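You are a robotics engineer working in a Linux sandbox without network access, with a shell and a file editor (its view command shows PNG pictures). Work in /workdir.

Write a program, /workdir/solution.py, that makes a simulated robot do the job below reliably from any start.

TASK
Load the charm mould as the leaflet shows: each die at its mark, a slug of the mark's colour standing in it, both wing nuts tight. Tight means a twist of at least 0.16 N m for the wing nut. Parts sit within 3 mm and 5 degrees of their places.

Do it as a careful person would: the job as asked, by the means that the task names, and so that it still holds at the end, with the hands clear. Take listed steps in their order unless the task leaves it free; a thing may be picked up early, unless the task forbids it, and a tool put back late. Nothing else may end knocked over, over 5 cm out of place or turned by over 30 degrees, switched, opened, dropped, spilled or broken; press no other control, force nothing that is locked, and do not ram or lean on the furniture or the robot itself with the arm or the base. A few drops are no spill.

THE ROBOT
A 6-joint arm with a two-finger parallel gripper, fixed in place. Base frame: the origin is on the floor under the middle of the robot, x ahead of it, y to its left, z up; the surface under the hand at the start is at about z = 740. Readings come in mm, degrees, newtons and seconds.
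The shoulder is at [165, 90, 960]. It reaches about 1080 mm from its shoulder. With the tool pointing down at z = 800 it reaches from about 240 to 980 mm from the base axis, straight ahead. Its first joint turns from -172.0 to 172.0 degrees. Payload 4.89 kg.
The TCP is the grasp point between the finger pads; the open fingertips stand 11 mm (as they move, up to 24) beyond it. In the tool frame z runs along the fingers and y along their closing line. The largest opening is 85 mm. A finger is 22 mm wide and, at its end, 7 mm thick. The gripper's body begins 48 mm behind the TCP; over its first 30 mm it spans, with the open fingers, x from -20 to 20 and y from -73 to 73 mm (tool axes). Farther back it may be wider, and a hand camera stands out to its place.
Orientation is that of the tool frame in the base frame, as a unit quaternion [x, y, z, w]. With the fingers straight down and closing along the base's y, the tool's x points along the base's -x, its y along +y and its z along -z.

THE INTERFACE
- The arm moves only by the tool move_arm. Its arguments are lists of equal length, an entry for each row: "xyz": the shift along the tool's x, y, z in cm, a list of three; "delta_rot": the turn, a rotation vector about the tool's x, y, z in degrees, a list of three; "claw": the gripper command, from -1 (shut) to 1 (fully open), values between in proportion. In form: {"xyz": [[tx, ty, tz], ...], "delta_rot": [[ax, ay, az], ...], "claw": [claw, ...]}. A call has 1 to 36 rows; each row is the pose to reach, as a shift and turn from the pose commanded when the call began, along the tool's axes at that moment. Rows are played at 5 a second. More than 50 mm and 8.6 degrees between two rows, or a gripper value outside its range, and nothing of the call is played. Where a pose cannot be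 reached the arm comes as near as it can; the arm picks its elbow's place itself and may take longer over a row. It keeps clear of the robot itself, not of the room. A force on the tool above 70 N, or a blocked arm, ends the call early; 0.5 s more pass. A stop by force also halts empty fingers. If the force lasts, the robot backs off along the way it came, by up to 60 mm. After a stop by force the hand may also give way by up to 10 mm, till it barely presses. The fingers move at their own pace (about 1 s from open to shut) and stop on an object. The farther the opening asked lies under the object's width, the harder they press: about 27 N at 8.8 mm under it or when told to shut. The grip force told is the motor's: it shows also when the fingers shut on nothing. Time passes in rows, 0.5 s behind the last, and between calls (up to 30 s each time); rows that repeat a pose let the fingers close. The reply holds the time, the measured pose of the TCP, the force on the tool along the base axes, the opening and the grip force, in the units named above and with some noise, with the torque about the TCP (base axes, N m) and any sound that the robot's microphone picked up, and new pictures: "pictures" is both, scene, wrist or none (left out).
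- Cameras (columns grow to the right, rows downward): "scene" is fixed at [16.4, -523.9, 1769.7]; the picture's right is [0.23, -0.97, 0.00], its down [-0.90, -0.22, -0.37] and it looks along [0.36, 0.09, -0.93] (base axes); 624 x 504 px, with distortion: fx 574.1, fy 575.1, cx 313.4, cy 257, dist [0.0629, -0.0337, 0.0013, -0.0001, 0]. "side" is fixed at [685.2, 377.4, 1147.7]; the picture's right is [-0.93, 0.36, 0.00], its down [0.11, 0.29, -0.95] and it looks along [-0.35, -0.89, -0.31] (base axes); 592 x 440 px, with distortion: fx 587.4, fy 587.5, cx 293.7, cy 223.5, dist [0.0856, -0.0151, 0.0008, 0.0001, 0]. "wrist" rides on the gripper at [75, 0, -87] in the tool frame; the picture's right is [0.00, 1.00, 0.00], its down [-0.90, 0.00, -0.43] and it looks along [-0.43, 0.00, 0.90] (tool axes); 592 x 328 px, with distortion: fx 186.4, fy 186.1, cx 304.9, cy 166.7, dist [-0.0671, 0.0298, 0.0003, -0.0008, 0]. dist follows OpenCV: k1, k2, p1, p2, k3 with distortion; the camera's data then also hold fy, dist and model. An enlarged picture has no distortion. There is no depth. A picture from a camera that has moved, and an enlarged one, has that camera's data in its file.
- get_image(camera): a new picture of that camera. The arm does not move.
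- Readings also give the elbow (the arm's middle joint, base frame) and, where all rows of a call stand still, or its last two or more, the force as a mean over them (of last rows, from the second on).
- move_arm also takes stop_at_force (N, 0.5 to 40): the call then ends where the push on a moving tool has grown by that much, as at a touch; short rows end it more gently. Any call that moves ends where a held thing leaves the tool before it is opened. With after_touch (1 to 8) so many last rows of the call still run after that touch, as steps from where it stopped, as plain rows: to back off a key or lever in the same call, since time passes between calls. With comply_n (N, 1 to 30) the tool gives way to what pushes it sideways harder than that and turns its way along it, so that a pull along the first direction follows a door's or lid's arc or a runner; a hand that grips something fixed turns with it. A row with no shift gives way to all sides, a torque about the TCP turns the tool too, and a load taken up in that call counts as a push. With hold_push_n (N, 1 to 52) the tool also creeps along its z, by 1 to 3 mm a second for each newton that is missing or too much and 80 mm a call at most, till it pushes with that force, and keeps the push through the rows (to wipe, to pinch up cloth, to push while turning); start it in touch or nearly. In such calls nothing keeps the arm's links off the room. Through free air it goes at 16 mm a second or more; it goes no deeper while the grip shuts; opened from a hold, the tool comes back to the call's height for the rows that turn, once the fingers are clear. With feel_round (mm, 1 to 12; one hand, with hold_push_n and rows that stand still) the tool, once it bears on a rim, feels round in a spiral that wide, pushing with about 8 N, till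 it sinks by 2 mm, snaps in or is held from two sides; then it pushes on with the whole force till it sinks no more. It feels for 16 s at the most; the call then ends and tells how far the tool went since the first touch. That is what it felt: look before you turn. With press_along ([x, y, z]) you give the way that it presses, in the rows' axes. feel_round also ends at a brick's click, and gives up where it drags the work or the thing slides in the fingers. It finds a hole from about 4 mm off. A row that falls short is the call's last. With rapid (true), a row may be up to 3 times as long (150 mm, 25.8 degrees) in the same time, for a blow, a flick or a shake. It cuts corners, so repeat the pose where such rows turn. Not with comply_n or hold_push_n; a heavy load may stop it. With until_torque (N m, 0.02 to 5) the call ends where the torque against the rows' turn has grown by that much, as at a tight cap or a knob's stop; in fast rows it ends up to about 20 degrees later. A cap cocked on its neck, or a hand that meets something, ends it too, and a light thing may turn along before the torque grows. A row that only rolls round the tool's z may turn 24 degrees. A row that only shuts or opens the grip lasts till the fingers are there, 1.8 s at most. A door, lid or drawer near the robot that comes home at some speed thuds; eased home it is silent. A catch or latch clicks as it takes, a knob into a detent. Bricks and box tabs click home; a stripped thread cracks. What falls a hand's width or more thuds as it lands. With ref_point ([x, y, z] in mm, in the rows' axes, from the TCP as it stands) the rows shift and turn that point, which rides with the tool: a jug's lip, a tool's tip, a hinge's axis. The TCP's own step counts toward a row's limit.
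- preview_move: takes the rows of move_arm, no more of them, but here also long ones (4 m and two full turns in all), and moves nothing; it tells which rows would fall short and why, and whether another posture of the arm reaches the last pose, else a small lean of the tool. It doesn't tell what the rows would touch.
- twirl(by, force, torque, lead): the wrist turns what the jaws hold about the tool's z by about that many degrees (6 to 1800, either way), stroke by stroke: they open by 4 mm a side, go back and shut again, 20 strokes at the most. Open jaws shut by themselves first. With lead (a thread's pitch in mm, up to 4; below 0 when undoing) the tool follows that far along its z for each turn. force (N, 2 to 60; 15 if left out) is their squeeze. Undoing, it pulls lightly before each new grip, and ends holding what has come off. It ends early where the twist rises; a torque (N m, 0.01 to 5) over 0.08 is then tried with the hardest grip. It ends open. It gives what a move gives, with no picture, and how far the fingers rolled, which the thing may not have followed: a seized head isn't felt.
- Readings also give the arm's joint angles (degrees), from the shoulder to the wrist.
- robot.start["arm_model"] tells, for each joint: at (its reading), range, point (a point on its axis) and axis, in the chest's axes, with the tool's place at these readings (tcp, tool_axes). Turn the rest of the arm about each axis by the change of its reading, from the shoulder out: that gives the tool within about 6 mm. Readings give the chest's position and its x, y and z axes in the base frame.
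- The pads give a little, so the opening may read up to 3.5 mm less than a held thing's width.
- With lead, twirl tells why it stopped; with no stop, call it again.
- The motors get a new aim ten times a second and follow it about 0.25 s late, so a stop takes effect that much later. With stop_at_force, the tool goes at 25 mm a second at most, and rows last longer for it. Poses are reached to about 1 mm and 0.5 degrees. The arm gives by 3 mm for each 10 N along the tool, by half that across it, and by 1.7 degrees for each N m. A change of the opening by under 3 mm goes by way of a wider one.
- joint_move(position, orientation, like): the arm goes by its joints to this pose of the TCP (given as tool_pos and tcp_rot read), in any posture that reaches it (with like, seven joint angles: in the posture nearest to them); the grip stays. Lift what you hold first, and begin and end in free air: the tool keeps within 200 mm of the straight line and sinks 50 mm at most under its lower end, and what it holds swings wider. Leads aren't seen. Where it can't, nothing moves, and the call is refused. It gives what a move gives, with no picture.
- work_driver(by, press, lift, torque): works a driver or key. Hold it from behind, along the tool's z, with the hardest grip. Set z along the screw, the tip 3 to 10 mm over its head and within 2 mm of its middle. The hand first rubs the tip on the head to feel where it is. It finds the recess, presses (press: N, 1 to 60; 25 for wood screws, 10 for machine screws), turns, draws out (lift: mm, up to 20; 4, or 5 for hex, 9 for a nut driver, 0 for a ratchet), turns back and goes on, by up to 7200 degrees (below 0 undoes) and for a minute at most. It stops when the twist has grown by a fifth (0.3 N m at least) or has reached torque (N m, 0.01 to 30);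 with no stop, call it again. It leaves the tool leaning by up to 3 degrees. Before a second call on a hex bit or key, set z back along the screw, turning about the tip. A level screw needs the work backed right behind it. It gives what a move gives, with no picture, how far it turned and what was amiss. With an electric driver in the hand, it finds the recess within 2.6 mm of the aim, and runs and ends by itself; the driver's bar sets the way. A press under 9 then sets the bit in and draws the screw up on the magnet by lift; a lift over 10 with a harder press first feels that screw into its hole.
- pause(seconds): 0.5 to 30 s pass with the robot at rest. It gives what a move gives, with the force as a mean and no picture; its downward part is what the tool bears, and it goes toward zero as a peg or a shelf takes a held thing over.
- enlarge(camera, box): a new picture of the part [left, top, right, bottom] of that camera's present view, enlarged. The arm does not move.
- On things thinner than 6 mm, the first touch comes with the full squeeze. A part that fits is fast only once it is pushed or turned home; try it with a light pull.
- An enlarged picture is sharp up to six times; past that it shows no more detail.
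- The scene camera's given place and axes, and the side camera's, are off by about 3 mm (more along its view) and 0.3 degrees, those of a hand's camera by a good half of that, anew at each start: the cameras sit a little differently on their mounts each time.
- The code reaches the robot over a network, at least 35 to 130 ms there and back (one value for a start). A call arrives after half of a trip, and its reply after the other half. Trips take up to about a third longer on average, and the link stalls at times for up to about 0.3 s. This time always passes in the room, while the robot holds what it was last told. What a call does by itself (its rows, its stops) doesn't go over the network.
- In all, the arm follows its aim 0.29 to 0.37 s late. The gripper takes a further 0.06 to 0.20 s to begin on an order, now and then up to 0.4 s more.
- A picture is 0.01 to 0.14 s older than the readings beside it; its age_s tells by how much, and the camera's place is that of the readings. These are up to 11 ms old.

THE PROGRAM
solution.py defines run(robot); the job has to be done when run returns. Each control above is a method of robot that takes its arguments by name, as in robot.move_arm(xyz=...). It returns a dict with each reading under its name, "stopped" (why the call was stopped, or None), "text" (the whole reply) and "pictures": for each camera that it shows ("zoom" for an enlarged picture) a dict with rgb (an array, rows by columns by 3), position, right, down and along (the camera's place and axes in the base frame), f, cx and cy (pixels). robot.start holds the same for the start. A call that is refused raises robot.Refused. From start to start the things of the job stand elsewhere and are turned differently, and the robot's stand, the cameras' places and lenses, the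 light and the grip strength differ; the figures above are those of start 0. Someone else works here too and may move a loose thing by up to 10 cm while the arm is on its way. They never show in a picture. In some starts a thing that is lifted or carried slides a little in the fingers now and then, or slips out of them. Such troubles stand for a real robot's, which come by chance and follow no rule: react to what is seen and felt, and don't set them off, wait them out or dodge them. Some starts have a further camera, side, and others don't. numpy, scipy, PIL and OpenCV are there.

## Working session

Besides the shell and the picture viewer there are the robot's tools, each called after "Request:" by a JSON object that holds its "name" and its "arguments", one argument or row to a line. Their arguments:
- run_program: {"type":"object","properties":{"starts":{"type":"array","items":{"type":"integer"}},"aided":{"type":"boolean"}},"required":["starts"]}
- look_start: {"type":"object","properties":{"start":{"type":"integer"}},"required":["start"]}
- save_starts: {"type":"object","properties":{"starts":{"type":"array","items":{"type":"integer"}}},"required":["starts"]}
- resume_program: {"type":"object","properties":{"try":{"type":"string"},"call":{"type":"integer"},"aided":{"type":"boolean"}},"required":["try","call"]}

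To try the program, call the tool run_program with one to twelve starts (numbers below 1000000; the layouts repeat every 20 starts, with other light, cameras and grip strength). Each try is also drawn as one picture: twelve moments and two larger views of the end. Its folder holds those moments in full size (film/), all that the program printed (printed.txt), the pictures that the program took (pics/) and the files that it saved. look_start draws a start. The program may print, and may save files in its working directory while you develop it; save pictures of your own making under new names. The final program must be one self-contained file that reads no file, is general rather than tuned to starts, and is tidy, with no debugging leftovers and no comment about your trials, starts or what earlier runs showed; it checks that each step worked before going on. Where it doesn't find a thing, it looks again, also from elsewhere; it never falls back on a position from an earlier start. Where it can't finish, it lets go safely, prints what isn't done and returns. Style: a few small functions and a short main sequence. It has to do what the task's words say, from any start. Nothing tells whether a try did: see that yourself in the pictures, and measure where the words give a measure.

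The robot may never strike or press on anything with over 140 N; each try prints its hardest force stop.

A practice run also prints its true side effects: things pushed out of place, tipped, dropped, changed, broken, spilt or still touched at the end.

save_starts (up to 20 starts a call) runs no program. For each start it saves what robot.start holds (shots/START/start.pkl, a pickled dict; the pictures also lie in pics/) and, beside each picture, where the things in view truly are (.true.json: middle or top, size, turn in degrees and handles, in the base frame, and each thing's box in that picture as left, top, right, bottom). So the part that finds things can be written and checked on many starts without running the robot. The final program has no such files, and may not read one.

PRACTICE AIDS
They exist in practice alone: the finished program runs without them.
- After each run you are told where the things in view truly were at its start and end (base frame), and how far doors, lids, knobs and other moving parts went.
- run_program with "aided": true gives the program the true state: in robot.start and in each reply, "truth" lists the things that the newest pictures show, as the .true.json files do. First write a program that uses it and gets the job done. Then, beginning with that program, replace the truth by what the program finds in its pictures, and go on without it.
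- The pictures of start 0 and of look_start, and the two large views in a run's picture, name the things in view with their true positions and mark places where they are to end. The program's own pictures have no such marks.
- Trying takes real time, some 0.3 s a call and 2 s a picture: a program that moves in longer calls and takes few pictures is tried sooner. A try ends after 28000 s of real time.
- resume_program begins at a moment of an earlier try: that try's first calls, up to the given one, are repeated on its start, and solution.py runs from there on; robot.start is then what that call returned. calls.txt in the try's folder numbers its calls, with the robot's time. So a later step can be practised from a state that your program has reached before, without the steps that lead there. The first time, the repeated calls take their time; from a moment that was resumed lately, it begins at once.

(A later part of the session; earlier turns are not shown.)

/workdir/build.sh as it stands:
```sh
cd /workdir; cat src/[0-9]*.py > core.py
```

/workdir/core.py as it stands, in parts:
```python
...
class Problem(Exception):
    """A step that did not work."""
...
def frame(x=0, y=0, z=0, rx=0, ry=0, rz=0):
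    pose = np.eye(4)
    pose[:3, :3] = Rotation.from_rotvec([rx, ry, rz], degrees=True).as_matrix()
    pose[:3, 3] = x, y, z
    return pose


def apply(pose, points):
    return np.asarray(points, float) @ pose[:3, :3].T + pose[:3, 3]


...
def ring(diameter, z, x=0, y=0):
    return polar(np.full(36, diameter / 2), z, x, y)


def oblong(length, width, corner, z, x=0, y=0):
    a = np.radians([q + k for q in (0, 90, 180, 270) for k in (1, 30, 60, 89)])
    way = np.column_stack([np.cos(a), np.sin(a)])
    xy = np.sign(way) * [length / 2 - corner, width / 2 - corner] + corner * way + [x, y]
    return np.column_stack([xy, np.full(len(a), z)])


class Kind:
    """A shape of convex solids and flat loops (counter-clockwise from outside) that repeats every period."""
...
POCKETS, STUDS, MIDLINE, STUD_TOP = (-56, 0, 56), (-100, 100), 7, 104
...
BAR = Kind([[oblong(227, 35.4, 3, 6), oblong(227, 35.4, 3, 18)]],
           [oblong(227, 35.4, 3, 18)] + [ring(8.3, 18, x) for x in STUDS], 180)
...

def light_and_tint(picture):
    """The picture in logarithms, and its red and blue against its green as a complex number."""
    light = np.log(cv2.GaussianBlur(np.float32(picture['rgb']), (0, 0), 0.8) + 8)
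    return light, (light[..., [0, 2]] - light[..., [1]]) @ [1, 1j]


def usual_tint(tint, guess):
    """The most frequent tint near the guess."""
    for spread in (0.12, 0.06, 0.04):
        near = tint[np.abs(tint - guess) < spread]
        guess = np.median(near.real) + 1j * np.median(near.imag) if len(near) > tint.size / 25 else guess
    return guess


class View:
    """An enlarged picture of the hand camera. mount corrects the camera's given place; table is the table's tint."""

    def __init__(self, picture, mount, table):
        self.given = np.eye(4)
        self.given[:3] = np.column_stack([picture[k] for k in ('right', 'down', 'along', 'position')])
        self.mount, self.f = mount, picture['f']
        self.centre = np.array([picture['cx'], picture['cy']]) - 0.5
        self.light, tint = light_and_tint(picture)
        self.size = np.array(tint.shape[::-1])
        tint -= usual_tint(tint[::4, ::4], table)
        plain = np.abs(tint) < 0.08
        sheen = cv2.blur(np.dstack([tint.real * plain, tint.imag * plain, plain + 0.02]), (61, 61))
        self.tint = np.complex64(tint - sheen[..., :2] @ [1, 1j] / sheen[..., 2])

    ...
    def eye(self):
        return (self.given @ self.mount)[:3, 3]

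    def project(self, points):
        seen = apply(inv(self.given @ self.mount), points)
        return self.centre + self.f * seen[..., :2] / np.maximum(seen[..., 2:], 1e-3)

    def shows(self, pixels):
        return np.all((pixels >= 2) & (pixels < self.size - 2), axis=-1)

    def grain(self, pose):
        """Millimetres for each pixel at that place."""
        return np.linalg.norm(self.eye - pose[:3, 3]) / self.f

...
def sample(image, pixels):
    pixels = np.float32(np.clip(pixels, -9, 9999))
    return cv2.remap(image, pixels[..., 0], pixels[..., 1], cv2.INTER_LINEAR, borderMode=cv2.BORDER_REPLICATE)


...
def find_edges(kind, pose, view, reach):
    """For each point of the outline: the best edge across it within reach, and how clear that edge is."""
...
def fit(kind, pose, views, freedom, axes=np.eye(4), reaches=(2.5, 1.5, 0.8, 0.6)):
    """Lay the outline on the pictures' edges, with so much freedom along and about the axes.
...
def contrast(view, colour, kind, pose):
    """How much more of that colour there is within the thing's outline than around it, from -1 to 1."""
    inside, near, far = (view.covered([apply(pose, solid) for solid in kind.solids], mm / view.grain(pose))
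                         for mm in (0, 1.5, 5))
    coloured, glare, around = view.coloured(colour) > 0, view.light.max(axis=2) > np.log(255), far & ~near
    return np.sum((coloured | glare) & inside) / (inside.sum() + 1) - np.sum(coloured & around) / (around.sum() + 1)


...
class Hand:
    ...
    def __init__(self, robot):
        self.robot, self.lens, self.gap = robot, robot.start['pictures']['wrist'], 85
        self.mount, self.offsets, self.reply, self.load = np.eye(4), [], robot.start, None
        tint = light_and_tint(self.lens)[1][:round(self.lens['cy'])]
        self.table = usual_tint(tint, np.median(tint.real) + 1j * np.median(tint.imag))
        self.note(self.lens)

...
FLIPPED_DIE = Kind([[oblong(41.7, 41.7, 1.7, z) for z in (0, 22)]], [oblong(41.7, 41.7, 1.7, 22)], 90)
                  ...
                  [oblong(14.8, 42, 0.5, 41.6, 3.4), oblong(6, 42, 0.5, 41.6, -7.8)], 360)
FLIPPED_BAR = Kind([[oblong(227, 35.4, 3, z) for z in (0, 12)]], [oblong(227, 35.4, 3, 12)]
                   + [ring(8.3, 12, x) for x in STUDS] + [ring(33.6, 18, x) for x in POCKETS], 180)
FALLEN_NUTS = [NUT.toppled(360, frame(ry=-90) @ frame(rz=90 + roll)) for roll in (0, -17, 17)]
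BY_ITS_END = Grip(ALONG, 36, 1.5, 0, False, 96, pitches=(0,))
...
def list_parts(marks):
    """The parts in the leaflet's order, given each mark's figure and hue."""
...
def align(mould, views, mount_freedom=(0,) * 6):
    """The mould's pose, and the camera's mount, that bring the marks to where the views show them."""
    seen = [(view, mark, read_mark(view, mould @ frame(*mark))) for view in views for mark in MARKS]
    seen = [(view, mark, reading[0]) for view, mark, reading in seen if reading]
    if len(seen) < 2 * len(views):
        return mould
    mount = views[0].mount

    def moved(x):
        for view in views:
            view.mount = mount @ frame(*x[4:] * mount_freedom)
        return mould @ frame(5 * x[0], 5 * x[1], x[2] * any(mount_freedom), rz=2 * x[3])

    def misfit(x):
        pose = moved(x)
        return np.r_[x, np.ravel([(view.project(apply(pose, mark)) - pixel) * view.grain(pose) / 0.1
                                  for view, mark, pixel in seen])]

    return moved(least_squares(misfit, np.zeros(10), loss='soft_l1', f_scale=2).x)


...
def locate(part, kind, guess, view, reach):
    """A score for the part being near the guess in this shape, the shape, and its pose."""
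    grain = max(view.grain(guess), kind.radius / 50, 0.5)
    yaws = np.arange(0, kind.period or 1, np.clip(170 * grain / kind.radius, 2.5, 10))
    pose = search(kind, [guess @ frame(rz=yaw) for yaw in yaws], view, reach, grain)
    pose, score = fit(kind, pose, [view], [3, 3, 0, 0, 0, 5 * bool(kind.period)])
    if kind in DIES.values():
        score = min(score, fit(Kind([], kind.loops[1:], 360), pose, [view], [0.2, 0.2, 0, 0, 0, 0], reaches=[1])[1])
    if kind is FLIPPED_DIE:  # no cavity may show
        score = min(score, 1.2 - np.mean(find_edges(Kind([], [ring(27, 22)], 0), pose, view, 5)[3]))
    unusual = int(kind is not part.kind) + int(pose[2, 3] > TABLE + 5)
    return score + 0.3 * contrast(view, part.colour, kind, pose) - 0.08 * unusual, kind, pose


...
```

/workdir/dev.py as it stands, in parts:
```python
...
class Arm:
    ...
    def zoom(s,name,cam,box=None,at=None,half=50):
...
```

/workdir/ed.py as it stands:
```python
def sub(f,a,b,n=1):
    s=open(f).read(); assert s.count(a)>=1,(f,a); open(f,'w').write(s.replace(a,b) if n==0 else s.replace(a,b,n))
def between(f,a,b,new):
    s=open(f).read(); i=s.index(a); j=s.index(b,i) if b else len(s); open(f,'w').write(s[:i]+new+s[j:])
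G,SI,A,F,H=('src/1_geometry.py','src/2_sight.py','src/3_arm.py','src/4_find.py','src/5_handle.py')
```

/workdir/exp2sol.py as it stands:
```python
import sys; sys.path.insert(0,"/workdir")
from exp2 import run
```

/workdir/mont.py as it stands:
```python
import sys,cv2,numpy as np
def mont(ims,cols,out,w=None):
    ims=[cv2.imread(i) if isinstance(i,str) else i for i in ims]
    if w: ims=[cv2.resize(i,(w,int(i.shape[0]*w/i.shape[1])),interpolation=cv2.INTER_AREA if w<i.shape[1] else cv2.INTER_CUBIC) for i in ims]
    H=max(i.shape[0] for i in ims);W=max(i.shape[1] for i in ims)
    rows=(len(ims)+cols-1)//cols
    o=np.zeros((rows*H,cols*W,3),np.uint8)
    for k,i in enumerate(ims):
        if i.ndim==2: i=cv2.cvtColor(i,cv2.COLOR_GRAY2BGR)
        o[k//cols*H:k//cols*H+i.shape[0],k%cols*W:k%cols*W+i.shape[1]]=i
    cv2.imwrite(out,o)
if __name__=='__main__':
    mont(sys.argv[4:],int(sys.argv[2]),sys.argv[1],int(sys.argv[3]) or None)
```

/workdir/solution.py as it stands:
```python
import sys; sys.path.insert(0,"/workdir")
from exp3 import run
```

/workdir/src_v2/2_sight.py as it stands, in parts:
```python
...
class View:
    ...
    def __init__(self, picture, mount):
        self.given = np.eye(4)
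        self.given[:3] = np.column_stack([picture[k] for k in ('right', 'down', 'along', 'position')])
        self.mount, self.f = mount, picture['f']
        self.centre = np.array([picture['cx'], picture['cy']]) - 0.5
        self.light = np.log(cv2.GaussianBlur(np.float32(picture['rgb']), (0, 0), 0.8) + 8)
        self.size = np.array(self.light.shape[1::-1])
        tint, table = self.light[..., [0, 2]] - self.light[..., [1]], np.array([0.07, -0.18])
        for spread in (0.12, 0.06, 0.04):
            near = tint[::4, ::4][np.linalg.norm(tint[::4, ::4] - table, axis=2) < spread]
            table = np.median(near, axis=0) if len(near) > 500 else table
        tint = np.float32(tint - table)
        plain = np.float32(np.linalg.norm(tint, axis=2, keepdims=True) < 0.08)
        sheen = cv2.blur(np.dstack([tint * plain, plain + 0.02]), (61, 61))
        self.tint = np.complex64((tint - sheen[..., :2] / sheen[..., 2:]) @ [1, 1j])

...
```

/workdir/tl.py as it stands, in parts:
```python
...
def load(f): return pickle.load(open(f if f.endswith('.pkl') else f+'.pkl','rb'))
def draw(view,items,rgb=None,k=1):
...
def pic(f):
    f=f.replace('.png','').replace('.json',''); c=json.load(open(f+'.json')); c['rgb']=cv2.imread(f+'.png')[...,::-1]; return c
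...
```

```bash
cd /workdir; cat > t28.py <<'EOF'
from tl import *
import sys,collections
p=list_parts([('flower',75),('star',-85),('heart',8)])[6]; P=Kind([],FLIPPED_BAR.loops[3:],180); G=collections.defaultdict(list)
for f in sorted(glob.glob('runs/024*/k*close*bar.pkl')+glob.glob('runs/019*/k*close*bar.pkl')):
    D=load(f); v=View(D['pic'],D['mount'],D['table']); g=D['guess']
    T=[t for t in D['truth'] if 'bar' in t['name'] and np.linalg.norm(t['centre'][:2]-g[:2,3])<15]
    st='false' if not T else {0:'up',180:'flip'}.get(T[0]['tilt'],'?')
    r=[]
    for k in p.kinds:
        s,_,pose=locate(p,k,frame(*g[:3,3]),v,12)
        r+=[s,contrast(v,p.colour,k,pose),np.mean(find_edges(P,pose,v,2.5)[3]),fit(P,pose,[v],[1,1,0,0,0,0],reaches=[2,1])[1]]
    G[st].append(r+[v.grain(g)]); 
    if st=='flip' or (st=='up' and (r[0]<.9 or r[2]>.3)): print(f[5:25],st,np.array(G[st][-1]))
for k in G: print(k,len(G[k])); print(np.percentile(G[k],[0,10,50,90,100],axis=0))
EOF
python3 t28.py
```

```text
019_start100/k0201_c up [0.89 0.87 0.23 0.05 0.64 0.89 0.16 0.03 0.67]
019_start100/k0204_c up [0.99 0.95 0.31 0.07 0.62 0.92 0.29 0.08 0.48]
019_start100/k0207_c up [1.09 0.98 0.38 0.04 0.52 0.93 0.45 0.12 0.83]
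019_start101/k0244_c up [0.92 0.94 0.32 0.06 0.63 0.96 0.29 0.08 0.48]
019_start101/k0247_c up [1.11 0.97 0.41 0.08 0.55 0.94 0.41 0.11 0.82]
019_start102/k0225_c up [0.85 0.92 0.28 0.05 0.61 0.94 0.22 0.07 0.6 ]
019_start102/k0226_c up [0.85 0.91 0.28 0.05 0.61 0.94 0.23 0.07 0.6 ]
019_start102/k0230_c up [0.88 0.93 0.27 0.07 0.64 0.94 0.26 0.07 0.52]
019_start102/k0231_c up [0.88 0.93 0.27 0.07 0.64 0.94 0.26 0.07 0.52]
019_start102/k0238_c up [1.11 0.99 0.34 0.1  0.55 0.95 0.39 0.11 0.83]
019_start103/k0232_c up [0.92 0.9  0.31 0.07 0.73 0.91 0.22 0.07 0.51]
019_start103/k0235_c up [1.08 0.98 0.4  0.03 0.54 0.89 0.38 0.11 0.82]
019_start106/k0247_c up [0.84 0.   0.38 0.1  0.27 0.   0.38 0.12 0.84]
019_start109/k0190_c up [1.09 0.9  0.32 0.06 0.7  0.89 0.27 0.07 0.48]
019_start109/k0193_c up [1.12 0.98 0.4  0.09 0.54 0.89 0.39 0.11 0.83]
019_start74/k0368_cl up [1.01 0.88 0.32 0.07 0.75 0.87 0.26 0.06 0.47]
019_start74/k0371_cl up [1.15 0.99 0.39 0.13 0.58 0.95 0.43 0.12 0.83]
019_start79/k0339_cl up [0.88 0.88 0.3  0.06 0.76 0.91 0.21 0.04 0.57]
019_start79/k0340_cl up [0.88 0.88 0.3  0.05 0.75 0.91 0.21 0.04 0.58]
019_start79/k0346_cl up [1.05 0.95 0.39 0.09 0.53 0.86 0.34 0.11 0.82]
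024_start14/k0037_cl up [1.03 0.89 0.32 0.07 0.74 0.87 0.24 0.06 0.48]
024_start14/k0040_cl up [0.88 0.   0.36 0.05 0.35 0.   0.36 0.09 0.87]
024_start14/k0078_cl flip [0.85 0.91 0.99 0.63 0.8  0.94 0.99 0.66 0.51]
024_start14/k0079_cl flip [0.84 0.91 0.99 0.63 0.8  0.94 0.99 0.66 0.51]
024_start14/k0083_cl flip [0.75 0.89 0.61 0.21 0.77 0.92 0.96 0.59 0.65]
024_start14/k0084_cl flip [0.75 0.9  0.61 0.21 0.77 0.92 0.96 0.6  0.65]
024_start14/k0085_cl flip [0.46 0.8  0.37 0.11 0.37 0.83 0.75 0.33 0.66]
024_start14/k0092_cl flip [0.69 0.92 0.72 0.4  0.88 0.97 0.98 0.64 0.87]
024_start14/k0108_cl flip [0.82 0.91 0.99 0.63 0.82 0.94 0.99 0.66 0.51]
024_start14/k0109_cl flip [0.83 0.91 0.94 0.33 0.81 0.94 0.99 0.66 0.51]
024_start14/k0110_cl flip [0.63 0.85 0.69 0.28 0.6  0.88 0.83 0.31 0.51]
024_start14/k0113_cl flip [0.71 0.89 0.61 0.22 0.74 0.92 0.96 0.61 0.64]
024_start14/k0114_cl flip [0.71 0.89 0.61 0.22 0.74 0.92 0.97 0.62 0.65]
024_start14/k0115_cl flip [0.58 0.84 0.38 0.09 0.47 0.86 0.94 0.36 0.65]
024_start14/k0122_cl flip [0.67 0.94 0.98 0.6  0.86 0.98 0.98 0.53 0.87]
024_start14/k0138_cl flip [0.83 0.91 0.9  0.33 0.84 0.94 0.99 0.65 0.52]
024_start14/k0139_cl flip [0.81 0.91 0.99 0.63 0.84 0.94 0.99 0.65 0.52]
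024_start14/k0140_cl flip [0.68 0.85 0.49 0.13 0.61 0.88 0.97 0.44 0.51]
024_start14/k0143_cl flip [0.75 0.89 0.62 0.22 0.73 0.91 0.97 0.61 0.65]
024_start14/k0144_cl flip [0.75 0.89 0.62 0.23 0.73 0.91 0.96 0.61 0.65]
024_start14/k0151_cl flip [0.7  0.91 0.71 0.33 0.89 0.97 0.98 0.65 0.85]
024_start14/k0192_cl up [1.18 0.99 0.35 0.05 0.68 0.97 0.35 0.09 0.87]
024_start14/k0228_cl flip [0.83 0.92 0.99 0.63 0.83 0.94 0.99 0.66 0.51]
024_start14/k0229_cl flip [0.83 0.92 0.99 0.64 0.83 0.94 0.99 0.66 0.51]
024_start14/k0235_cl flip [0.73 0.89 0.61 0.22 0.78 0.91 0.96 0.6  0.66]
024_start14/k0236_cl flip [0.73 0.89 0.61 0.22 0.77 0.92 0.96 0.6  0.66]
024_start14/k0237_cl flip [0.45 0.81 0.39 0.12 0.37 0.82 0.75 0.32 0.66]
024_start3/k0039_clo up [0.89 0.9  0.32 0.06 0.79 0.9  0.25 0.07 0.5 ]
024_start3/k0040_clo up [0.89 0.9  0.31 0.07 0.78 0.9  0.24 0.07 0.5 ]
024_start3/k0048_clo up [0.86 0.89 0.29 0.06 0.68 0.92 0.21 0.06 0.58]
024_start3/k0049_clo up [0.86 0.89 0.29 0.06 0.67 0.92 0.21 0.06 0.58]
024_start3/k0052_clo up [1.15 0.98 0.38 0.05 0.75 0.97 0.38 0.07 0.87]
024_start3/k0091_clo flip [0.62 0.93 0.99 0.56 0.72 0.97 1.   0.54 0.57]
024_start3/k0092_clo flip [0.64 0.93 1.   0.48 0.71 0.97 1.   0.58 0.57]
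024_start3/k0100_clo flip [0.66 0.76 0.68 0.25 0.72 0.78 0.95 0.66 1.01]
024_start3/k0101_clo flip [0.66 0.76 0.69 0.25 0.72 0.77 0.96 0.66 1.01]
024_start3/k0104_clo flip [0.81 0.85 0.76 0.28 0.85 0.88 0.97 0.66 0.84]
024_start3/k0105_clo flip [0.8  0.85 0.76 0.28 0.85 0.88 0.97 0.66 0.84]
024_start3/k0110_clo flip [0.59 0.69 0.69 0.26 0.56 0.71 0.9  0.48 0.88]
024_start3/k0111_clo flip [0.58 0.69 0.66 0.26 0.55 0.72 0.9  0.47 0.88]
024_start3/k0115_clo flip [0.67 0.94 0.97 0.59 0.86 0.97 0.98 0.6  0.85]
024_start3/k0155_clo up [0.83 0.97 0.27 0.07 0.76 0.95 0.3  0.07 0.56]
024_start3/k0156_clo up [0.83 0.97 0.27 0.07 0.76 0.95 0.3  0.07 0.56]
024_start3/k0161_clo up [1.11 0.98 0.38 0.08 0.75 0.97 0.38 0.1  0.87]
024_start3/k0202_clo flip [0.64 0.94 1.   0.51 0.72 0.97 1.   0.55 0.56]
024_start3/k0203_clo flip [0.64 0.94 1.   0.52 0.72 0.96 1.   0.54 0.56]
024_start3/k0210_clo flip [0.68 0.78 0.77 0.3  0.76 0.78 0.96 0.69 1.06]
024_start3/k0211_clo flip [0.69 0.77 0.77 0.29 0.75 0.78 0.97 0.68 1.06]
024_start3/k0214_clo flip [0.81 0.87 0.97 0.59 0.87 0.89 0.98 0.69 0.86]
024_start3/k0215_clo flip [0.8  0.86 0.91 0.31 0.87 0.88 0.98 0.7  0.87]
024_start3/k0219_clo flip [0.64 0.76 0.67 0.28 0.65 0.79 0.91 0.59 0.78]
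024_start3/k0220_clo flip [0.66 0.78 0.66 0.28 0.66 0.8  0.91 0.59 0.78]
024_start3/k0223_clo flip [0.56 0.73 0.69 0.24 0.59 0.74 0.9  0.56 0.9 ]
024_start3/k0224_clo flip [0.53 0.73 0.59 0.26 0.59 0.74 0.9  0.54 0.9 ]
024_start3/k0228_clo flip [0.64 0.94 0.97 0.59 0.86 0.97 0.98 0.63 0.85]
024_start3/k0269_clo up [0.87 0.98 0.28 0.07 0.83 0.95 0.29 0.06 0.56]
024_start3/k0270_clo up [0.87 0.98 0.29 0.07 0.83 0.95 0.3  0.06 0.56]
024_start31/k0039_cl up [1.06 0.9  0.31 0.07 0.73 0.88 0.25 0.06 0.47]
024_start31/k0042_cl up [1.18 0.99 0.35 0.03 0.6  0.97 0.35 0.09 0.87]
024_start31/k0082_cl flip [0.66 0.94 0.99 0.59 0.85 0.98 0.99 0.49 0.53]
024_start31/k0083_cl flip [0.66 0.94 0.99 0.62 0.86 0.98 0.99 0.43 0.53]
024_start31/k0090_cl flip [0.68 0.91 0.67 0.4  0.85 0.97 0.96 0.62 0.85]
024_start31/k0135_cl up [1.14 0.98 0.33 0.08 0.63 0.97 0.32 0.09 0.87]
024_start31/k0176_cl flip [0.67 0.95 0.99 0.62 0.85 0.98 0.99 0.59 0.54]
024_start31/k0177_cl flip [0.68 0.94 0.99 0.64 0.84 0.98 0.99 0.58 0.54]
024_start31/k0183_cl flip [0.71 0.95 0.96 0.6  0.85 0.97 0.96 0.61 0.85]
up 41
[[0.83 0.   0.23 0.03 0.27 0.   0.16 0.03 0.47]
 [0.85 0.88 0.26 0.05 0.54 0.87 0.21 0.06 0.48]
 [0.94 0.94 0.31 0.06 0.68 0.94 0.27 0.07 0.58]
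 [1.14 0.98 0.39 0.09 0.76 0.97 0.39 0.11 0.87]
 [1.18 0.99 0.41 0.13 0.83 0.98 0.45 0.12 0.87]]
false 23
[[0.26 0.   0.35 0.11 0.16 0.   0.33 0.1  0.45]
 [0.27 0.   0.36 0.11 0.17 0.   0.39 0.12 0.45]
 [0.3  0.21 0.39 0.13 0.18 0.22 0.45 0.14 0.5 ]
 [0.52 0.69 0.55 0.16 0.43 0.62 0.54 0.17 0.53]
 [0.66 0.81 0.85 0.31 0.53 0.84 0.87 0.3  0.84]]
flip 50
[[0.45 0.69 0.37 0.09 0.37 0.71 0.75 0.31 0.51]
 [0.58 0.76 0.6  0.21 0.58 0.78 0.9  0.44 0.51]
 [0.68 0.89 0.76 0.3  0.77 0.92 0.97 0.61 0.65]
 [0.83 0.94 0.99 0.63 0.86 0.97 0.99 0.66 0.9 ]
 [0.85 0.95 1.   0.64 0.89 0.98 1.   0.7  1.06]]
```

```bash
cd /workdir; cat > t29.py <<'EOF'
from tl import *
import sys,collections
p=list_parts([('flower',75),('star',-85),('heart',8)])[6]
V=[]
for f in ['024_start14/k0078','024_start14/k0083','024_start14/k0092','024_start3/k0091','024_start3/k0115','024_start31/k0082','024_start31/k0090']:
    D=load(glob.glob('runs/'+f+'*.pkl')[0]); v=View(D['pic'],D['mount'],D['table']); V.append((v,locate(p,FLIPPED_BAR,frame(*D['guess'][:3,3]),v,12)[2]))
for d in(31,32,33,33.6,34.2,35):
    print(d,[round(np.mean([fit(Kind([],[ring(d,z,x) for x in POCKETS],180),P,[v],[1,1,0,0,0,0],reaches=[2,1])[1] for v,P in V]),2) for z in(16,17,18,19)])
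for z in(11,12,13):
  for L in (226,227,228):
    print(z,L,[round(np.mean([fit(Kind([[oblong(L, w, 3, q) for q in (0, z)]], [oblong(L, w, 3, z)],180),P,[v],[1,1,0,0,0,1],reaches=[2,1])[1] for v,P in V]),2) for w in(35,35.4,36)])
ims=[draw(v,[(FLIPPED_BAR,P)]) for v,P in V[:4]]
for f in['019_start106/k0247','024_start14/k0040']:
    D=load(glob.glob('runs/'+f+'*.pkl')[0]); v=View(D['pic'],D['mount'],D['table']); ims.append(draw(v,[])); t=light_and_tint(D['pic'])[1]; print(D['table'],usual_tint(t[::4,::4],D['table']),t[100,296],t[100,200],t[250,296],v.tint[100,296],v.tint[100,200])
cv2.imwrite('v/a.png',np.vstack([np.hstack(ims[i:i+2]) for i in(0,2,4)]))
EOF
python3 t29.py
```

```text
31 [np.float64(0.33), np.float64(0.35), np.float64(0.41), np.float64(0.41)]
32 [np.float64(0.57), np.float64(0.58), np.float64(0.6), np.float64(0.57)]
33 [np.float64(0.77), np.float64(0.76), np.float64(0.66), np.float64(0.57)]
33.6 [np.float64(0.6), np.float64(0.63), np.float64(0.59), np.float64(0.52)]
34.2 [np.float64(0.59), np.float64(0.56), np.float64(0.55), np.float64(0.54)]
35 [np.float64(0.54), np.float64(0.52), np.float64(0.56), np.float64(0.51)]
11 226 [np.float64(0.65), np.float64(0.67), np.float64(0.52)]
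11 227 [np.float64(0.69), np.float64(0.7), np.float64(0.55)]
11 228 [np.float64(0.69), np.float64(0.7), np.float64(0.54)]
12 226 [np.float64(0.71), np.float64(0.68), np.float64(0.5)]
12 227 [np.float64(0.72), np.float64(0.69), np.float64(0.5)]
12 228 [np.float64(0.68), np.float64(0.66), np.float64(0.47)]
13 226 [np.float64(0.73), np.float64(0.67), np.float64(0.46)]
13 227 [np.float64(0.7), np.float64(0.64), np.float64(0.43)]
13 228 [np.float64(0.69), np.float64(0.63), np.float64(0.43)]
(0.03507375717163086-0.02739572525024414j) (0.019761085510253906+0.006605625152587891j) (0.019226551055908203+0.03274250030517578j) (0.0751338005065918-0.1048884391784668j) (0.006703376770019531+0.020933151245117188j) (0.00025937558+0.010752258j) (0.055372715-0.111494064j)
(-0.016965389251708984-0.041242122650146484j) (-0.035799503326416016-0.0013480186462402344j) (-0.03502464294433594+0.0219268798828125j) (0.03736162185668945-0.1575031280517578j) (-0.0379643440246582+0.020896434783935547j) (-0.006573614+0.006139198j) (0.07040611-0.14692815j)
```

View /workdir/v/a.png

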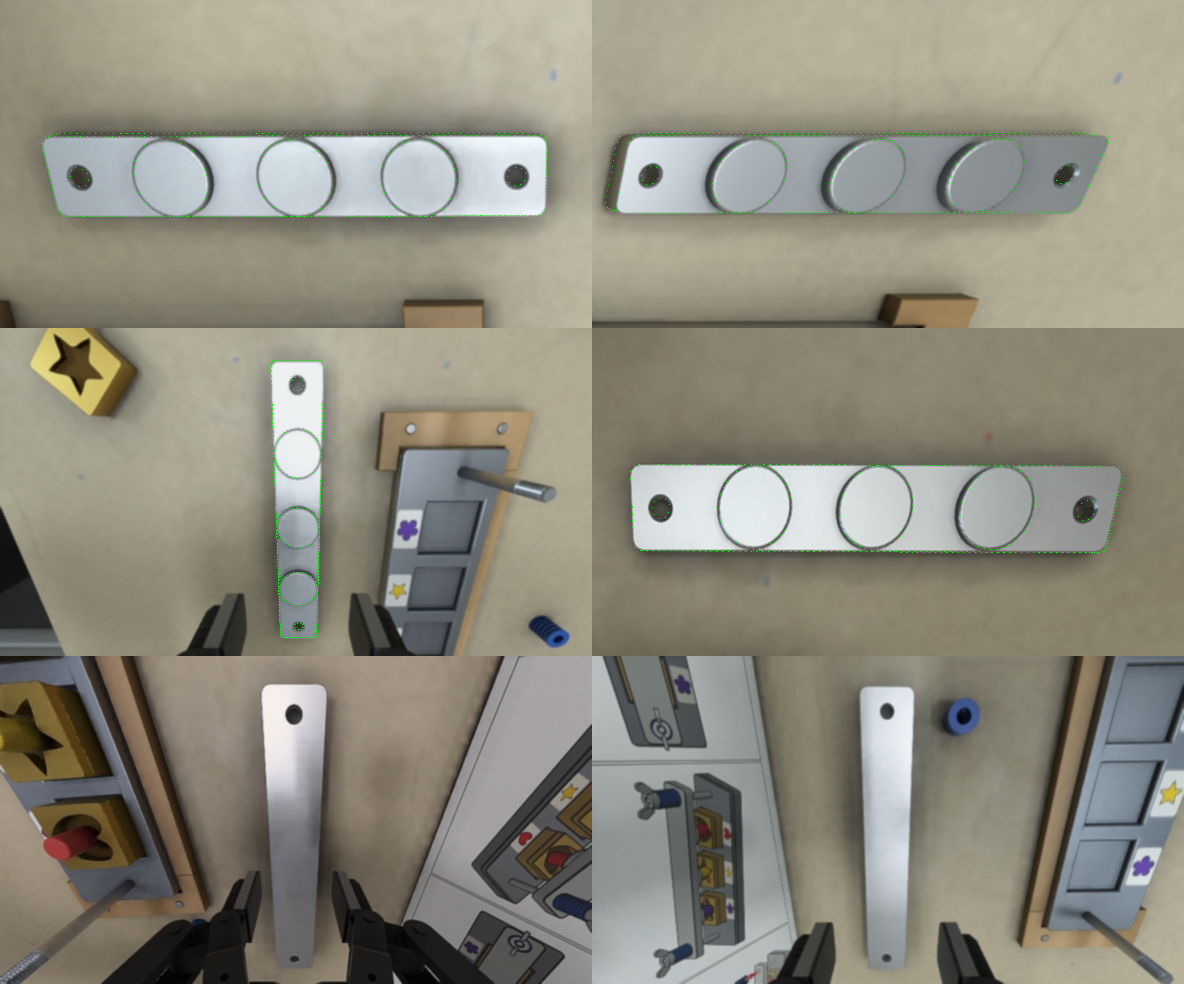

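```bash
cd /workdir; cat > t30.py <<'EOF'
from tl import *
for d in ['024_start14','019_start106','019_start74','019_start100','019_start101','019_start102','019_start79','019_start103','019_start109','020_start200','020_start205']:
    fs=sorted(glob.glob(f'runs/{d}/pics/*zoom.json')); k=glob.glob(f'runs/{d}/k*close*.pkl'); tb=load(k[0])['table'] if k else 0
    r=[]
    for f in fs[:60]:
        p=pic(f)
        if p['f']>340 or p['position'][2]<1100: continue
        t=light_and_tint(p)[1][::4,::4]; m=np.median(t.real)+1j*np.median(t.imag); r.append(usual_tint(t,m))
    print(d,np.round(tb,2),np.round(r[:7],2))
EOF
python3 t30.py; ls runs/024_start14/pics | head -4
```

```text
024_start14 (-0.02-0.04j) [0.03-0.13j 0.03-0.15j 0.03-0.14j 0.03-0.13j 0.03-0.13j 0.03-0.14j 0.03-0.15j]
019_start106 (0.04-0.03j) [0.08-0.12j 0.09-0.14j 0.08-0.13j 0.08-0.12j 0.08-0.12j 0.08-0.12j 0.08-0.12j]
019_start74 (0.04-0.16j) [0.04-0.17j 0.05-0.18j 0.04-0.17j 0.04-0.16j 0.04-0.17j 0.04-0.17j 0.04-0.16j]
019_start100 -0.1j [-0.  -0.09j  0.01-0.11j  0.  -0.1j  -0.  -0.09j  0.  -0.09j  0.  -0.09j -0.  -0.09j]
019_start101 (0.11-0.23j) [0.11-0.22j 0.11-0.24j 0.11-0.22j 0.1 -0.21j 0.11-0.22j 0.11-0.22j 0.11-0.22j]
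019_start102 (0.05-0.15j) [0.06-0.16j 0.06-0.17j 0.05-0.16j 0.05-0.15j 0.06-0.16j 0.06-0.16j 0.06-0.15j]
019_start79 (0.09-0.22j) [0.09-0.23j 0.09-0.25j 0.09-0.23j 0.09-0.22j 0.09-0.23j 0.09-0.23j 0.09-0.25j]
019_start103 (0.06-0.18j) [0.06-0.19j 0.06-0.2j  0.06-0.19j 0.05-0.18j 0.06-0.19j 0.06-0.19j 0.05-0.18j]
019_start109 (0.08-0.17j) [0.08-0.17j 0.09-0.19j 0.08-0.17j 0.08-0.17j 0.08-0.18j 0.08-0.18j 0.08-0.17j]
020_start200 0 [0.12-0.21j 0.13-0.24j 0.12-0.22j 0.12-0.21j 0.12-0.21j 0.12-0.21j 0.12-0.21j]
020_start205 0 [0.07-0.16j 0.08-0.18j 0.07-0.16j 0.07-0.16j 0.07-0.17j 0.07-0.16j 0.07-0.16j]
000_scene.json
000_scene.png
000_side.json
000_side.png
```

```bash
cd /workdir; python3 - <<'EOF'
from ed import *
between(SI,"def light_and_tint(","class View:",'''def tint_of(light):
    """Red and blue against green, as a complex number. light holds the three in logarithms."""
    return (light[..., [0, 2]] - light[..., [1]]) @ [1, 1j]


def usual_tint(tint, guess):
    """The most frequent tint near the guess."""
    for spread in (0.06, 0.04):
        near = tint[np.abs(tint - guess) < spread]
        guess = np.median(near.real) + 1j * np.median(near.imag) if len(near) > tint.size / 25 else guess
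    return guess


''')
sub(SI,"""        self.light, tint = light_and_tint(picture)
        self.size = np.array(tint.shape[::-1])
""","""        self.light = np.log(cv2.GaussianBlur(np.float32(picture['rgb']), (0, 0), 0.8) + 8)
        self.size, tint = np.array(self.light.shape[1::-1]), tint_of(self.light)
""")
sub(A,"""        self.mount, self.offsets, self.reply, self.load = np.eye(4), [], robot.start, None
        tint = light_and_tint(self.lens)[1][:round(self.lens['cy'])]
        self.table = usual_tint(tint, np.median(tint.real) + 1j * np.median(tint.imag))
""","""        self.mount, self.table, self.offsets, self.reply, self.load = np.eye(4), 0, [], robot.start, None
""")
sub(F,"""            return mould
    raise Problem('the mould was not found')""","""            around = view.project(apply(mould, ring(320, 0)))
            bench.hand.table = tint_of(np.median(sample(view.light, around[None, view.shows(around)])[0], axis=0))
            return mould
    raise Problem('the mould was not found')""")
sub(F,"""FLIPPED_BAR = Kind([[oblong(227, 35.4, 3, z) for z in (0, 12)]], [oblong(227, 35.4, 3, 12)]
                   + [ring(8.3, 12, x) for x in STUDS] + [ring(33.6, 18, x) for x in POCKETS], 180)
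""","""PUNCHES = [ring(33, 17, x) for x in POCKETS]
FLIPPED_BAR = Kind([[oblong(226.6, 35.1, 3, z) for z in (0, 12)]],
                   [oblong(226.6, 35.1, 3, 12), *PUNCHES] + [ring(8.3, 12, x) for x in STUDS], 180)
BLANKS = {BAR: Kind([], PUNCHES, 0), FLIPPED_DIE: Kind([], [ring(27, 22)], 0)}  # where these show no edges
""")
sub(F,"""    if kind is FLIPPED_DIE:  # no cavity may show
        score = min(score, 1.2 - np.mean(find_edges(Kind([], [ring(27, 22)], 0), pose, view, 5)[3]))
""","""    if kind in BLANKS:
        score -= max(0, np.mean(find_edges(BLANKS[kind], pose, view, 5)[3]) - 0.5)
""")
EOF
sh build.sh; cat >> tl.py <<'EOF'
_tb={}
def table_of(d):
    "the table's tint in a run, from its overviews"
    if d not in _tb:
        r=[]
        for f in sorted(glob.glob(f'{d}/pics/*zoom.json'))[:30]:
            p=pic(f)
            if p['f']<340 and p['position'][2]>1100: t=tint_of(np.log(cv2.blur(np.float32(p['rgb']),(3,3))+8))[::4,::4]; r.append(usual_tint(t,np.median(t.real)+1j*np.median(t.imag)))
        _tb[d]=np.median(np.real(r))+1j*np.median(np.imag(r))
    return _tb[d]
def vw(f,D=None):
    D=D or load(f); return View(D['pic'],D['mount'],table_of(f.rsplit('/',1)[0]))
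EOF
cat > t28.py <<'EOF'
from tl import *
import sys,collections
ps=list_parts([('flower',75),('star',-85),('heart',8)]); G=collections.defaultdict(list)
for f in sorted(glob.glob('runs/024*/k*close*bar.pkl')+glob.glob('runs/019*/k*close*bar.pkl')+glob.glob('runs/018*/k*close*die.pkl')[::3]+glob.glob('runs/019_start74/k*close*die.pkl')):
    D=load(f); v=vw(f,D); g=D['guess'] if 'guess' in D else D['pose']; nm='bar' if 'bar' in f else ' die'; p=[p for p in ps if p.name.replace(' ','_') in f][0]
    T=[t for t in D['truth'] if nm in t['name'] and np.linalg.norm(t['centre'][:2]-g[:2,3])<15]
    if g[2,3]>745: continue
    st='false' if not T else {0:'up',180:'flip'}.get(T[0]['tilt'],'?')
    r=[]
    for k in p.kinds[:2]:
        s,_,pose=locate(p,k,frame(*g[:3,3]),v,12)
        r+=[s]+([np.mean(find_edges(BLANKS[k],pose,v,5)[3])] if k in BLANKS else [])
    G[nm,st].append(r+[r[0]-r[2 if nm=='bar' else 1]])
for k in G: print(k,len(G[k]),*np.percentile(G[k],[0,10,50,90,100],axis=0).T)
EOF
python3 t28.py
```

```text
(' die', 'up') 45 [0.44 0.47 1.1  1.18 1.21] [0.48 0.52 0.6  0.7  0.78] [0.73 0.85 0.98 0.99 1.  ] [-0.32 -0.16  0.53  0.59  0.59]
(' die', '?') 40 [0.15 0.22 0.36 0.43 0.49] [0.18 0.4  0.5  0.59 0.63] [0.09 0.29 0.52 0.55 0.63] [-0.31 -0.23 -0.16 -0.01  0.03]
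(' die', 'flip') 13 [0.29 0.29 0.3  0.33 0.34] [0.87 0.97 1.02 1.06 1.07] [0.03 0.03 0.07 0.13 0.18] [-0.77 -0.75 -0.71 -0.65 -0.59]
('bar', 'up') 41 [0.83 0.86 0.99 1.15 1.18] [0.31 0.36 0.4  0.49 0.52] [0.4  0.54 0.59 0.71 0.72] [0.1  0.18 0.37 0.58 0.73]
('bar', 'false') 21 [0.2  0.23 0.39 0.44 0.55] [0.41 0.45 0.48 0.6  0.61] [0.17 0.2  0.27 0.3  0.52] [-0.06  0.    0.1   0.14  0.16]
('bar', 'flip') 45 [0.13 0.16 0.33 0.49 0.51] [0.68 0.74 0.97 0.99 1.  ] [0.48 0.63 0.87 0.97 0.98] [-0.81 -0.8  -0.53 -0.28 -0.19]
```

```bash
cd /workdir; python3 - <<'EOF'
from ed import *
sub(F,"score -= max(0, np.mean(find_edges(BLANKS[kind], pose, view, 5)[3]) - 0.5)","score -= 1.5 * max(0, np.mean(find_edges(BLANKS[kind], pose, view, 5)[3]) - 0.5)")
EOF
sh build.sh; cp exp2sol.py solution.py
```

```text
(no output)
```

Request:
{"name": "run_program", "arguments": {
  "starts": [302,303,306,309,312,313],
  "aided": true
}}

```text
start 302: the program ran to its end; ended at 1391 s after 770 calls; force stops 0; side effects: md bar was dropped, not set down; md heart was dropped, not set down; md star was dropped, not set down; md flower was dropped, not set down; picture: runs/025_start302/film.png
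truly, at the start (base frame, mm): flower die middle [545.0, 344.0, 751.0], turned -5.0 degrees; plastic slug middle [665.0, -241.0, 751.0], turned 164.0 degrees; star die middle [393.0, 184.0, 751.0], turned 119.0 degrees; plastic slug middle [714.0, -38.0, 751.0], turned -170.0 degrees; heart die middle [684.0, 293.0, 751.0], turned 90.0 degrees; plastic slug middle [611.0, -135.0, 751.0], turned 66.0 degrees; press bar middle [659.0, 64.0, 749.0], turned -89.0 degrees; die spring middle [751.0, -14.0, 752.0], turned -87.0 degrees; die spring middle [737.0, -212.0, 752.0], turned 158.0 degrees; wing nut middle [697.0, -131.0, 750.0], turned -134.0 degrees; wing nut middle [656.0, -307.0, 750.0], turned -146.0 degrees; flower centre middle [530.0, 400.0, 746.0], turned -90.0 degrees; flower centre middle [530.0, 470.0, 746.0], turned -90.0 degrees; flower centre middle [530.0, 540.0, 746.0], turned -90.0 degrees; ladybird middle [600.0, 400.0, 746.0], turned -60.0 degrees; flower centre middle [600.0, 470.0, 746.0], turned -90.0 degrees
truly, at the end (base frame, mm): flower die middle [554.0, 96.0, 770.0], turned -120.0 degrees; plastic slug middle [665.0, -241.0, 751.0], turned 164.0 degrees; star die middle [560.0, 44.0, 765.0], turned -90.0 degrees; plastic slug middle [561.0, 41.0, 781.0], turned -109.0 degrees; heart die middle [562.0, -3.0, 775.0], turned -67.0 degrees; plastic slug middle [611.0, -135.0, 751.0], turned 66.0 degrees; press bar middle [560.0, 44.0, 801.0], turned 91.0 degrees; die spring middle [559.0, 146.0, 840.0], turned -65.0 degrees; die spring middle [559.0, 145.0, 815.0], turned -111.0 degrees; wing nut middle [697.0, -131.0, 750.0], turned -134.0 degrees; wing nut middle [656.0, -307.0, 750.0], turned -146.0 degrees; mould base middle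 [553.0, 45.0, 792.0], turned -90.0 degrees; leaflet middle [909.0, 80.0, 873.0], turned -91.0 degrees; tall stem middle [750.0, 353.0, 818.0], turned -90.0 degrees; flower centre middle [530.0, 400.0, 746.0], turned -90.0 degrees; ladybird middle [600.0, 400.0, 746.0], turned -60.0 degrees
flower die: dropped
GIVE UP the flower die was not found
star die: dropped
heart die: dropped
GIVE UP the heart die was not found
slug for the star: dropped
press bar: dropped
left spring: dropped
left spring: it slipped out of the fingers
GIVE UP the right spring was not found

start 303: the program ran to its end; ended at 1366 s after 802 calls; force stops 0; side effects: md bar was dropped, not set down; md flower was dropped, not set down; md heart was dropped, not set down; picture: runs/025_start303/film.png
truly, at the start (base frame, mm): flower die middle [464.0, 229.0, 751.0], turned -41.0 degrees; plastic slug middle [443.0, -171.0, 751.0], turned 32.0 degrees; star die middle [422.0, 32.0, 751.0], turned -94.0 degrees; plastic slug middle [486.0, -21.0, 751.0], turned -169.0 degrees; heart die middle [590.0, 250.0, 751.0], turned 138.0 degrees; plastic slug middle [479.0, -63.0, 751.0], turned -109.0 degrees; press bar middle [706.0, 45.0, 749.0], turned -90.0 degrees; die spring middle [709.0, -121.0, 752.0], turned 130.0 degrees; die spring middle [646.0, 161.0, 752.0], turned 67.0 degrees; wing nut middle [670.0, -177.0, 750.0], turned -43.0 degrees; wing nut middle [693.0, -290.0, 750.0], turned -149.0 degrees; mould base middle [553.0, 45.0, 792.0], turned -90.0 degrees
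truly, at the end (base frame, mm): flower die middle [559.0, 101.0, 765.0], turned -90.0 degrees; plastic slug middle [560.0, 100.0, 781.0], turned 157.0 degrees; star die middle [560.0, 46.0, 765.0], turned -90.0 degrees; plastic slug middle [559.0, 43.0, 781.0], turned -88.0 degrees; heart die middle [560.0, -10.0, 765.0], turned -90.0 degrees; plastic slug middle [561.0, -11.0, 781.0], turned -121.0 degrees; press bar middle [560.0, 45.0, 801.0], turned 90.0 degrees; die spring middle [559.0, 146.0, 822.0], turned -111.0 degrees; die spring middle [460.0, 510.0, 749.0], turned -28.0 degrees; wing nut middle [560.0, 145.0, 853.0], turned -5.0 degrees; wing nut middle [561.0, -55.0, 853.0], turned -5.0 degrees; mould base middle [553.0, 45.0, 792.0], turned -90.0 degrees; leaflet middle [898.0, 111.0, 873.0], turned -91.0 degrees; tall stem middle [750.0, 353.0, 818.0], turned -90.0 degrees; flower centre middle [530.0, 400.0, 746.0], turned -90.0 degrees; ladybird middle [600.0, 400.0, 746.0], turned -60.0 degrees
flower die: dropped
flower die: it is not where it was seen
heart die: dropped
slug for the flower: dropped
slug for the star: dropped
slug for the heart: dropped
press bar: dropped
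left spring: dropped
GIVE UP the right spring was not found
right wing nut: dropped

start 306: the program ran to its end; ended at 862 s after 517 calls; force stops 0; side effects: md heart was dropped, not set down; md star was dropped, not set down; md flower was dropped, not set down; picture: runs/025_start306/film.png
truly, at the start (base frame, mm): flower die middle [491.0, -255.0, 751.0], turned 162.0 degrees; plastic slug middle [226.0, -578.0, 751.0], turned 150.0 degrees; star die middle [359.0, -287.0, 751.0], turned 85.0 degrees; plastic slug middle [257.0, -637.0, 751.0], turned -48.0 degrees; heart die middle [665.0, -411.0, 751.0], turned 0.0 degrees; plastic slug middle [329.0, -339.0, 751.0], turned 3.0 degrees; press bar middle [484.0, -630.0, 749.0], turned -139.0 degrees; die spring middle [366.0, -609.0, 752.0], turned 131.0 degrees; die spring middle [640.0, -508.0, 752.0], turned -58.0 degrees; wing nut middle [282.0, -783.0, 750.0], turned 73.0 degrees; wing nut middle [329.0, -725.0, 750.0], turned 2.0 degrees; flower centre middle [693.0, -198.0, 746.0], turned -135.0 degrees
truly, at the end (base frame, mm): flower die middle [502.0, -430.0, 765.0], turned -135.0 degrees; plastic slug middle [503.0, -430.0, 781.0], turned -62.0 degrees; star die middle [463.0, -470.0, 765.0], turned -135.0 degrees; plastic slug middle [462.0, -469.0, 780.0], turned -91.0 degrees; heart die middle [431.0, -505.0, 770.0], turned -147.0 degrees; plastic slug middle [329.0, -339.0, 751.0], turned 3.0 degrees; press bar middle [463.0, -470.0, 797.0], turned -135.0 degrees; die spring middle [366.0, -609.0, 752.0], turned 131.0 degrees; die spring middle [640.0, -508.0, 752.0], turned -58.0 degrees; wing nut middle [282.0, -783.0, 750.0], turned 73.0 degrees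; wing nut middle [329.0, -725.0, 750.0], turned 2.0 degrees; mould base middle [458.0, -465.0, 792.0], turned -135.0 degrees; leaflet middle [660.0, -751.0, 873.0], turned -143.0 degrees; tall stem middle [815.0, -387.0, 818.0], turned -135.0 degrees; flower centre middle [693.0, -198.0, 746.0], turned -135.0 degrees; ladybird middle [742.0, -248.0, 746.0], turned -105.0 degrees
flower die: dropped
star die: dropped
heart die: dropped
GIVE UP the heart die was not found
slug for the flower: dropped
slug for the star: dropped
GIVE UP the slug for the star was not found
press bar: it slipped out of the fingers
GIVE UP the slug for the flower was not found

start 309: the program ran to its end; ended at 1756 s after 884 calls; force stops 0; side effects: none; picture: runs/025_start309/film.png
truly, at the start (base frame, mm): flower die middle [546.0, -269.0, 751.0], turned -76.0 degrees; plastic slug middle [431.0, -600.0, 751.0], turned -98.0 degrees; star die middle [634.0, -240.0, 751.0], turned -115.0 degrees; plastic slug middle [469.0, -662.0, 751.0], turned 52.0 degrees; heart die middle [673.0, -303.0, 751.0], turned -18.0 degrees; plastic slug middle [392.0, -485.0, 751.0], turned -3.0 degrees; press bar middle [671.0, -573.0, 749.0], turned -128.0 degrees; die spring middle [565.0, -583.0, 752.0], turned -111.0 degrees; die spring middle [425.0, -670.0, 752.0], turned 167.0 degrees; wing nut middle [395.0, -803.0, 750.0], turned -170.0 degrees; wing nut middle [363.0, -717.0, 750.0], turned 68.0 degrees; flower centre middle [764.0, -198.0, 746.0], turned -135.0 degrees; flower centre middle [813.0, -148.0, 746.0], turned -135.0 degrees; flower centre middle [863.0, -99.0, 746.0], turned -135.0 degrees; ladybird middle [813.0, -247.0, 746.0], turned -105.0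 degrees; flower centre middle [863.0, -198.0, 746.0], turned -135.0 degrees
truly, at the end (base frame, mm): flower die middle [574.0, -431.0, 765.0], turned -135.0 degrees; plastic slug middle [573.0, -432.0, 781.0], turned -134.0 degrees; star die middle [534.0, -470.0, 765.0], turned -135.0 degrees; plastic slug middle [534.0, -471.0, 781.0], turned 156.0 degrees; heart die middle [495.0, -510.0, 765.0], turned -136.0 degrees; plastic slug middle [493.0, -510.0, 781.0], turned -62.0 degrees; press bar middle [535.0, -470.0, 801.0], turned -135.0 degrees; die spring middle [646.0, -460.0, 749.0], turned 50.0 degrees; die spring middle [605.0, -401.0, 822.0], turned 138.0 degrees; wing nut middle [605.0, -400.0, 853.0], turned 130.0 degrees; wing nut middle [574.0, -438.0, 820.0], turned -140.0 degrees; mould base middle [529.0, -465.0, 792.0], turned -135.0 degrees; leaflet middle [769.0, -708.0, 873.0], turned -139.0 degrees; tall stem middle [886.0, -387.0, 818.0], turned -135.0 degrees; flower centre middle [764.0, -198.0, 746.0], turned -135.0 degrees; ladybird middle [813.0, -247.0, 746.0], turned -105.0 degrees
star die: dropped
heart die: it slipped out of the fingers
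heart die: it slipped out of the fingers
slug for the flower: dropped
slug for the star: it is not where it was seen
slug for the star: dropped
left spring: dropped
GIVE UP the right spring was not found
left wing nut: dropped
GIVE UP the right wing nut was not found

start 312: the program ran to its end; ended at 1622 s after 869 calls; force stops 0; side effects: none; picture: runs/025_start312/film.png
truly, at the start (base frame, mm): flower die middle [452.0, 284.0, 751.0], turned -137.0 degrees; plastic slug middle [618.0, -238.0, 751.0], turned -80.0 degrees; star die middle [428.0, 192.0, 751.0], turned -19.0 degrees; plastic slug middle [634.0, 52.0, 751.0], turned 179.0 degrees; heart die middle [736.0, 200.0, 751.0], turned -87.0 degrees; plastic slug middle [473.0, -44.0, 751.0], turned -130.0 degrees; press bar middle [568.0, -143.0, 749.0], turned 172.0 degrees; die spring middle [698.0, -62.0, 752.0], turned -72.0 degrees; die spring middle [572.0, -330.0, 752.0], turned -115.0 degrees; wing nut middle [670.0, -255.0, 750.0], turned -174.0 degrees; wing nut middle [481.0, -257.0, 750.0], turned -103.0 degrees; mould base middle [553.0, 45.0, 792.0], turned -90.0 degrees; flower centre middle [530.0, 400.0, 746.0], turned -90.0 degrees; ladybird middle [600.0, 400.0, 746.0], turned -60.0 degrees; tall stem middle [750.0, 353.0, 818.0], turned -90.0 degrees; short stem middle [750.0, 399.0, 798.0], turned -90.0 degrees
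truly, at the end (base frame, mm): flower die middle [560.0, 101.0, 765.0], turned -90.0 degrees; plastic slug middle [560.0, 100.0, 781.0], turned 43.0 degrees; star die middle [561.0, 45.0, 765.0], turned -90.0 degrees; plastic slug middle [561.0, 44.0, 781.0], turned 99.0 degrees; heart die middle [560.0, -11.0, 765.0], turned -90.0 degrees; plastic slug middle [559.0, -13.0, 781.0], turned 169.0 degrees; press bar middle [560.0, 44.0, 801.0], turned 90.0 degrees; die spring middle [561.0, 145.0, 822.0], turned 4.0 degrees; die spring middle [560.0, -56.0, 822.0], turned -170.0 degrees; wing nut middle [561.0, 145.0, 853.0], turned 175.0 degrees; wing nut middle [552.0, 100.0, 820.0], turned 85.0 degrees; mould base middle [554.0, 45.0, 792.0], turned -90.0 degrees; leaflet middle [908.0, 66.0, 873.0], turned -94.0 degrees; tall stem middle [750.0, 353.0, 818.0], turned -90.0 degrees; flower centre middle [530.0, 400.0, 746.0], turned -90.0 degrees; ladybird middle [600.0, 400.0, 746.0], turned -60.0 degrees
flower die: it slipped out of the fingers
star die: dropped
star die: it slipped out of the fingers
heart die: it slipped out of the fingers
heart die: it slipped out of the fingers
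heart die: it is not where it was seen
slug for the flower: dropped
slug for the star: it slipped out of the fingers
slug for the heart: dropped
press bar: it slipped out of the fingers
left spring: dropped
right spring: dropped
left wing nut: dropped
GIVE UP the right wing nut was not found

start 313: the program ran to its end; ended at 2127 s after 997 calls; force stops 0; side effects: none; picture: runs/025_start313/film.png
truly, at the start (base frame, mm): flower die middle [475.0, 213.0, 751.0], turned -161.0 degrees; plastic slug middle [430.0, -264.0, 751.0], turned -20.0 degrees; star die middle [349.0, 72.0, 751.0], turned 76.0 degrees; plastic slug middle [546.0, -213.0, 751.0], turned 147.0 degrees; heart die middle [609.0, 185.0, 751.0], turned -172.0 degrees; plastic slug middle [458.0, -92.0, 751.0], turned -93.0 degrees; press bar middle [750.0, -8.0, 749.0], turned 92.0 degrees; die spring middle [689.0, -341.0, 752.0], turned -117.0 degrees; die spring middle [714.0, -215.0, 752.0], turned 148.0 degrees; wing nut middle [665.0, -115.0, 750.0], turned -99.0 degrees; wing nut middle [590.0, -271.0, 750.0], turned -37.0 degrees
truly, at the end (base frame, mm): flower die middle [560.0, 52.0, 765.0], turned -90.0 degrees; plastic slug middle [557.0, 51.0, 781.0], turned -49.0 degrees; star die middle [561.0, -4.0, 765.0], turned -90.0 degrees; plastic slug middle [562.0, -2.0, 781.0], turned -155.0 degrees; heart die middle [561.0, -59.0, 765.0], turned -90.0 degrees; plastic slug middle [563.0, -57.0, 781.0], turned 30.0 degrees; press bar middle [560.0, -4.0, 801.0], turned -90.0 degrees; die spring middle [281.0, 268.0, 749.0], turned 7.0 degrees; die spring middle [560.0, 95.0, 822.0], turned 58.0 degrees; wing nut middle [561.0, -104.0, 853.0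], turned 85.0 degrees; wing nut middle [560.0, 96.0, 853.0], turned -6.0 degrees; mould base middle [554.0, -4.0, 792.0], turned -90.0 degrees; leaflet middle [893.0, 39.0, 873.0], turned -90.0 degrees; tall stem middle [750.0, 303.0, 818.0], turned -90.0 degrees; flower centre middle [530.0, 350.0, 746.0], turned -90.0 degrees; ladybird middle [600.0, 350.0, 746.0], turned -60.0 degrees
flower die: it is not where it was seen
slug for the star: dropped
slug for the heart: dropped
press bar: dropped
press bar: it slipped out of the fingers
press bar: it slipped out of the fingers
left spring: dropped
left spring: it does not go home
right spring: dropped
GIVE UP the right spring was not found
left wing nut: dropped
right wing nut: dropped
GIVE UP the right wing nut was not found
```

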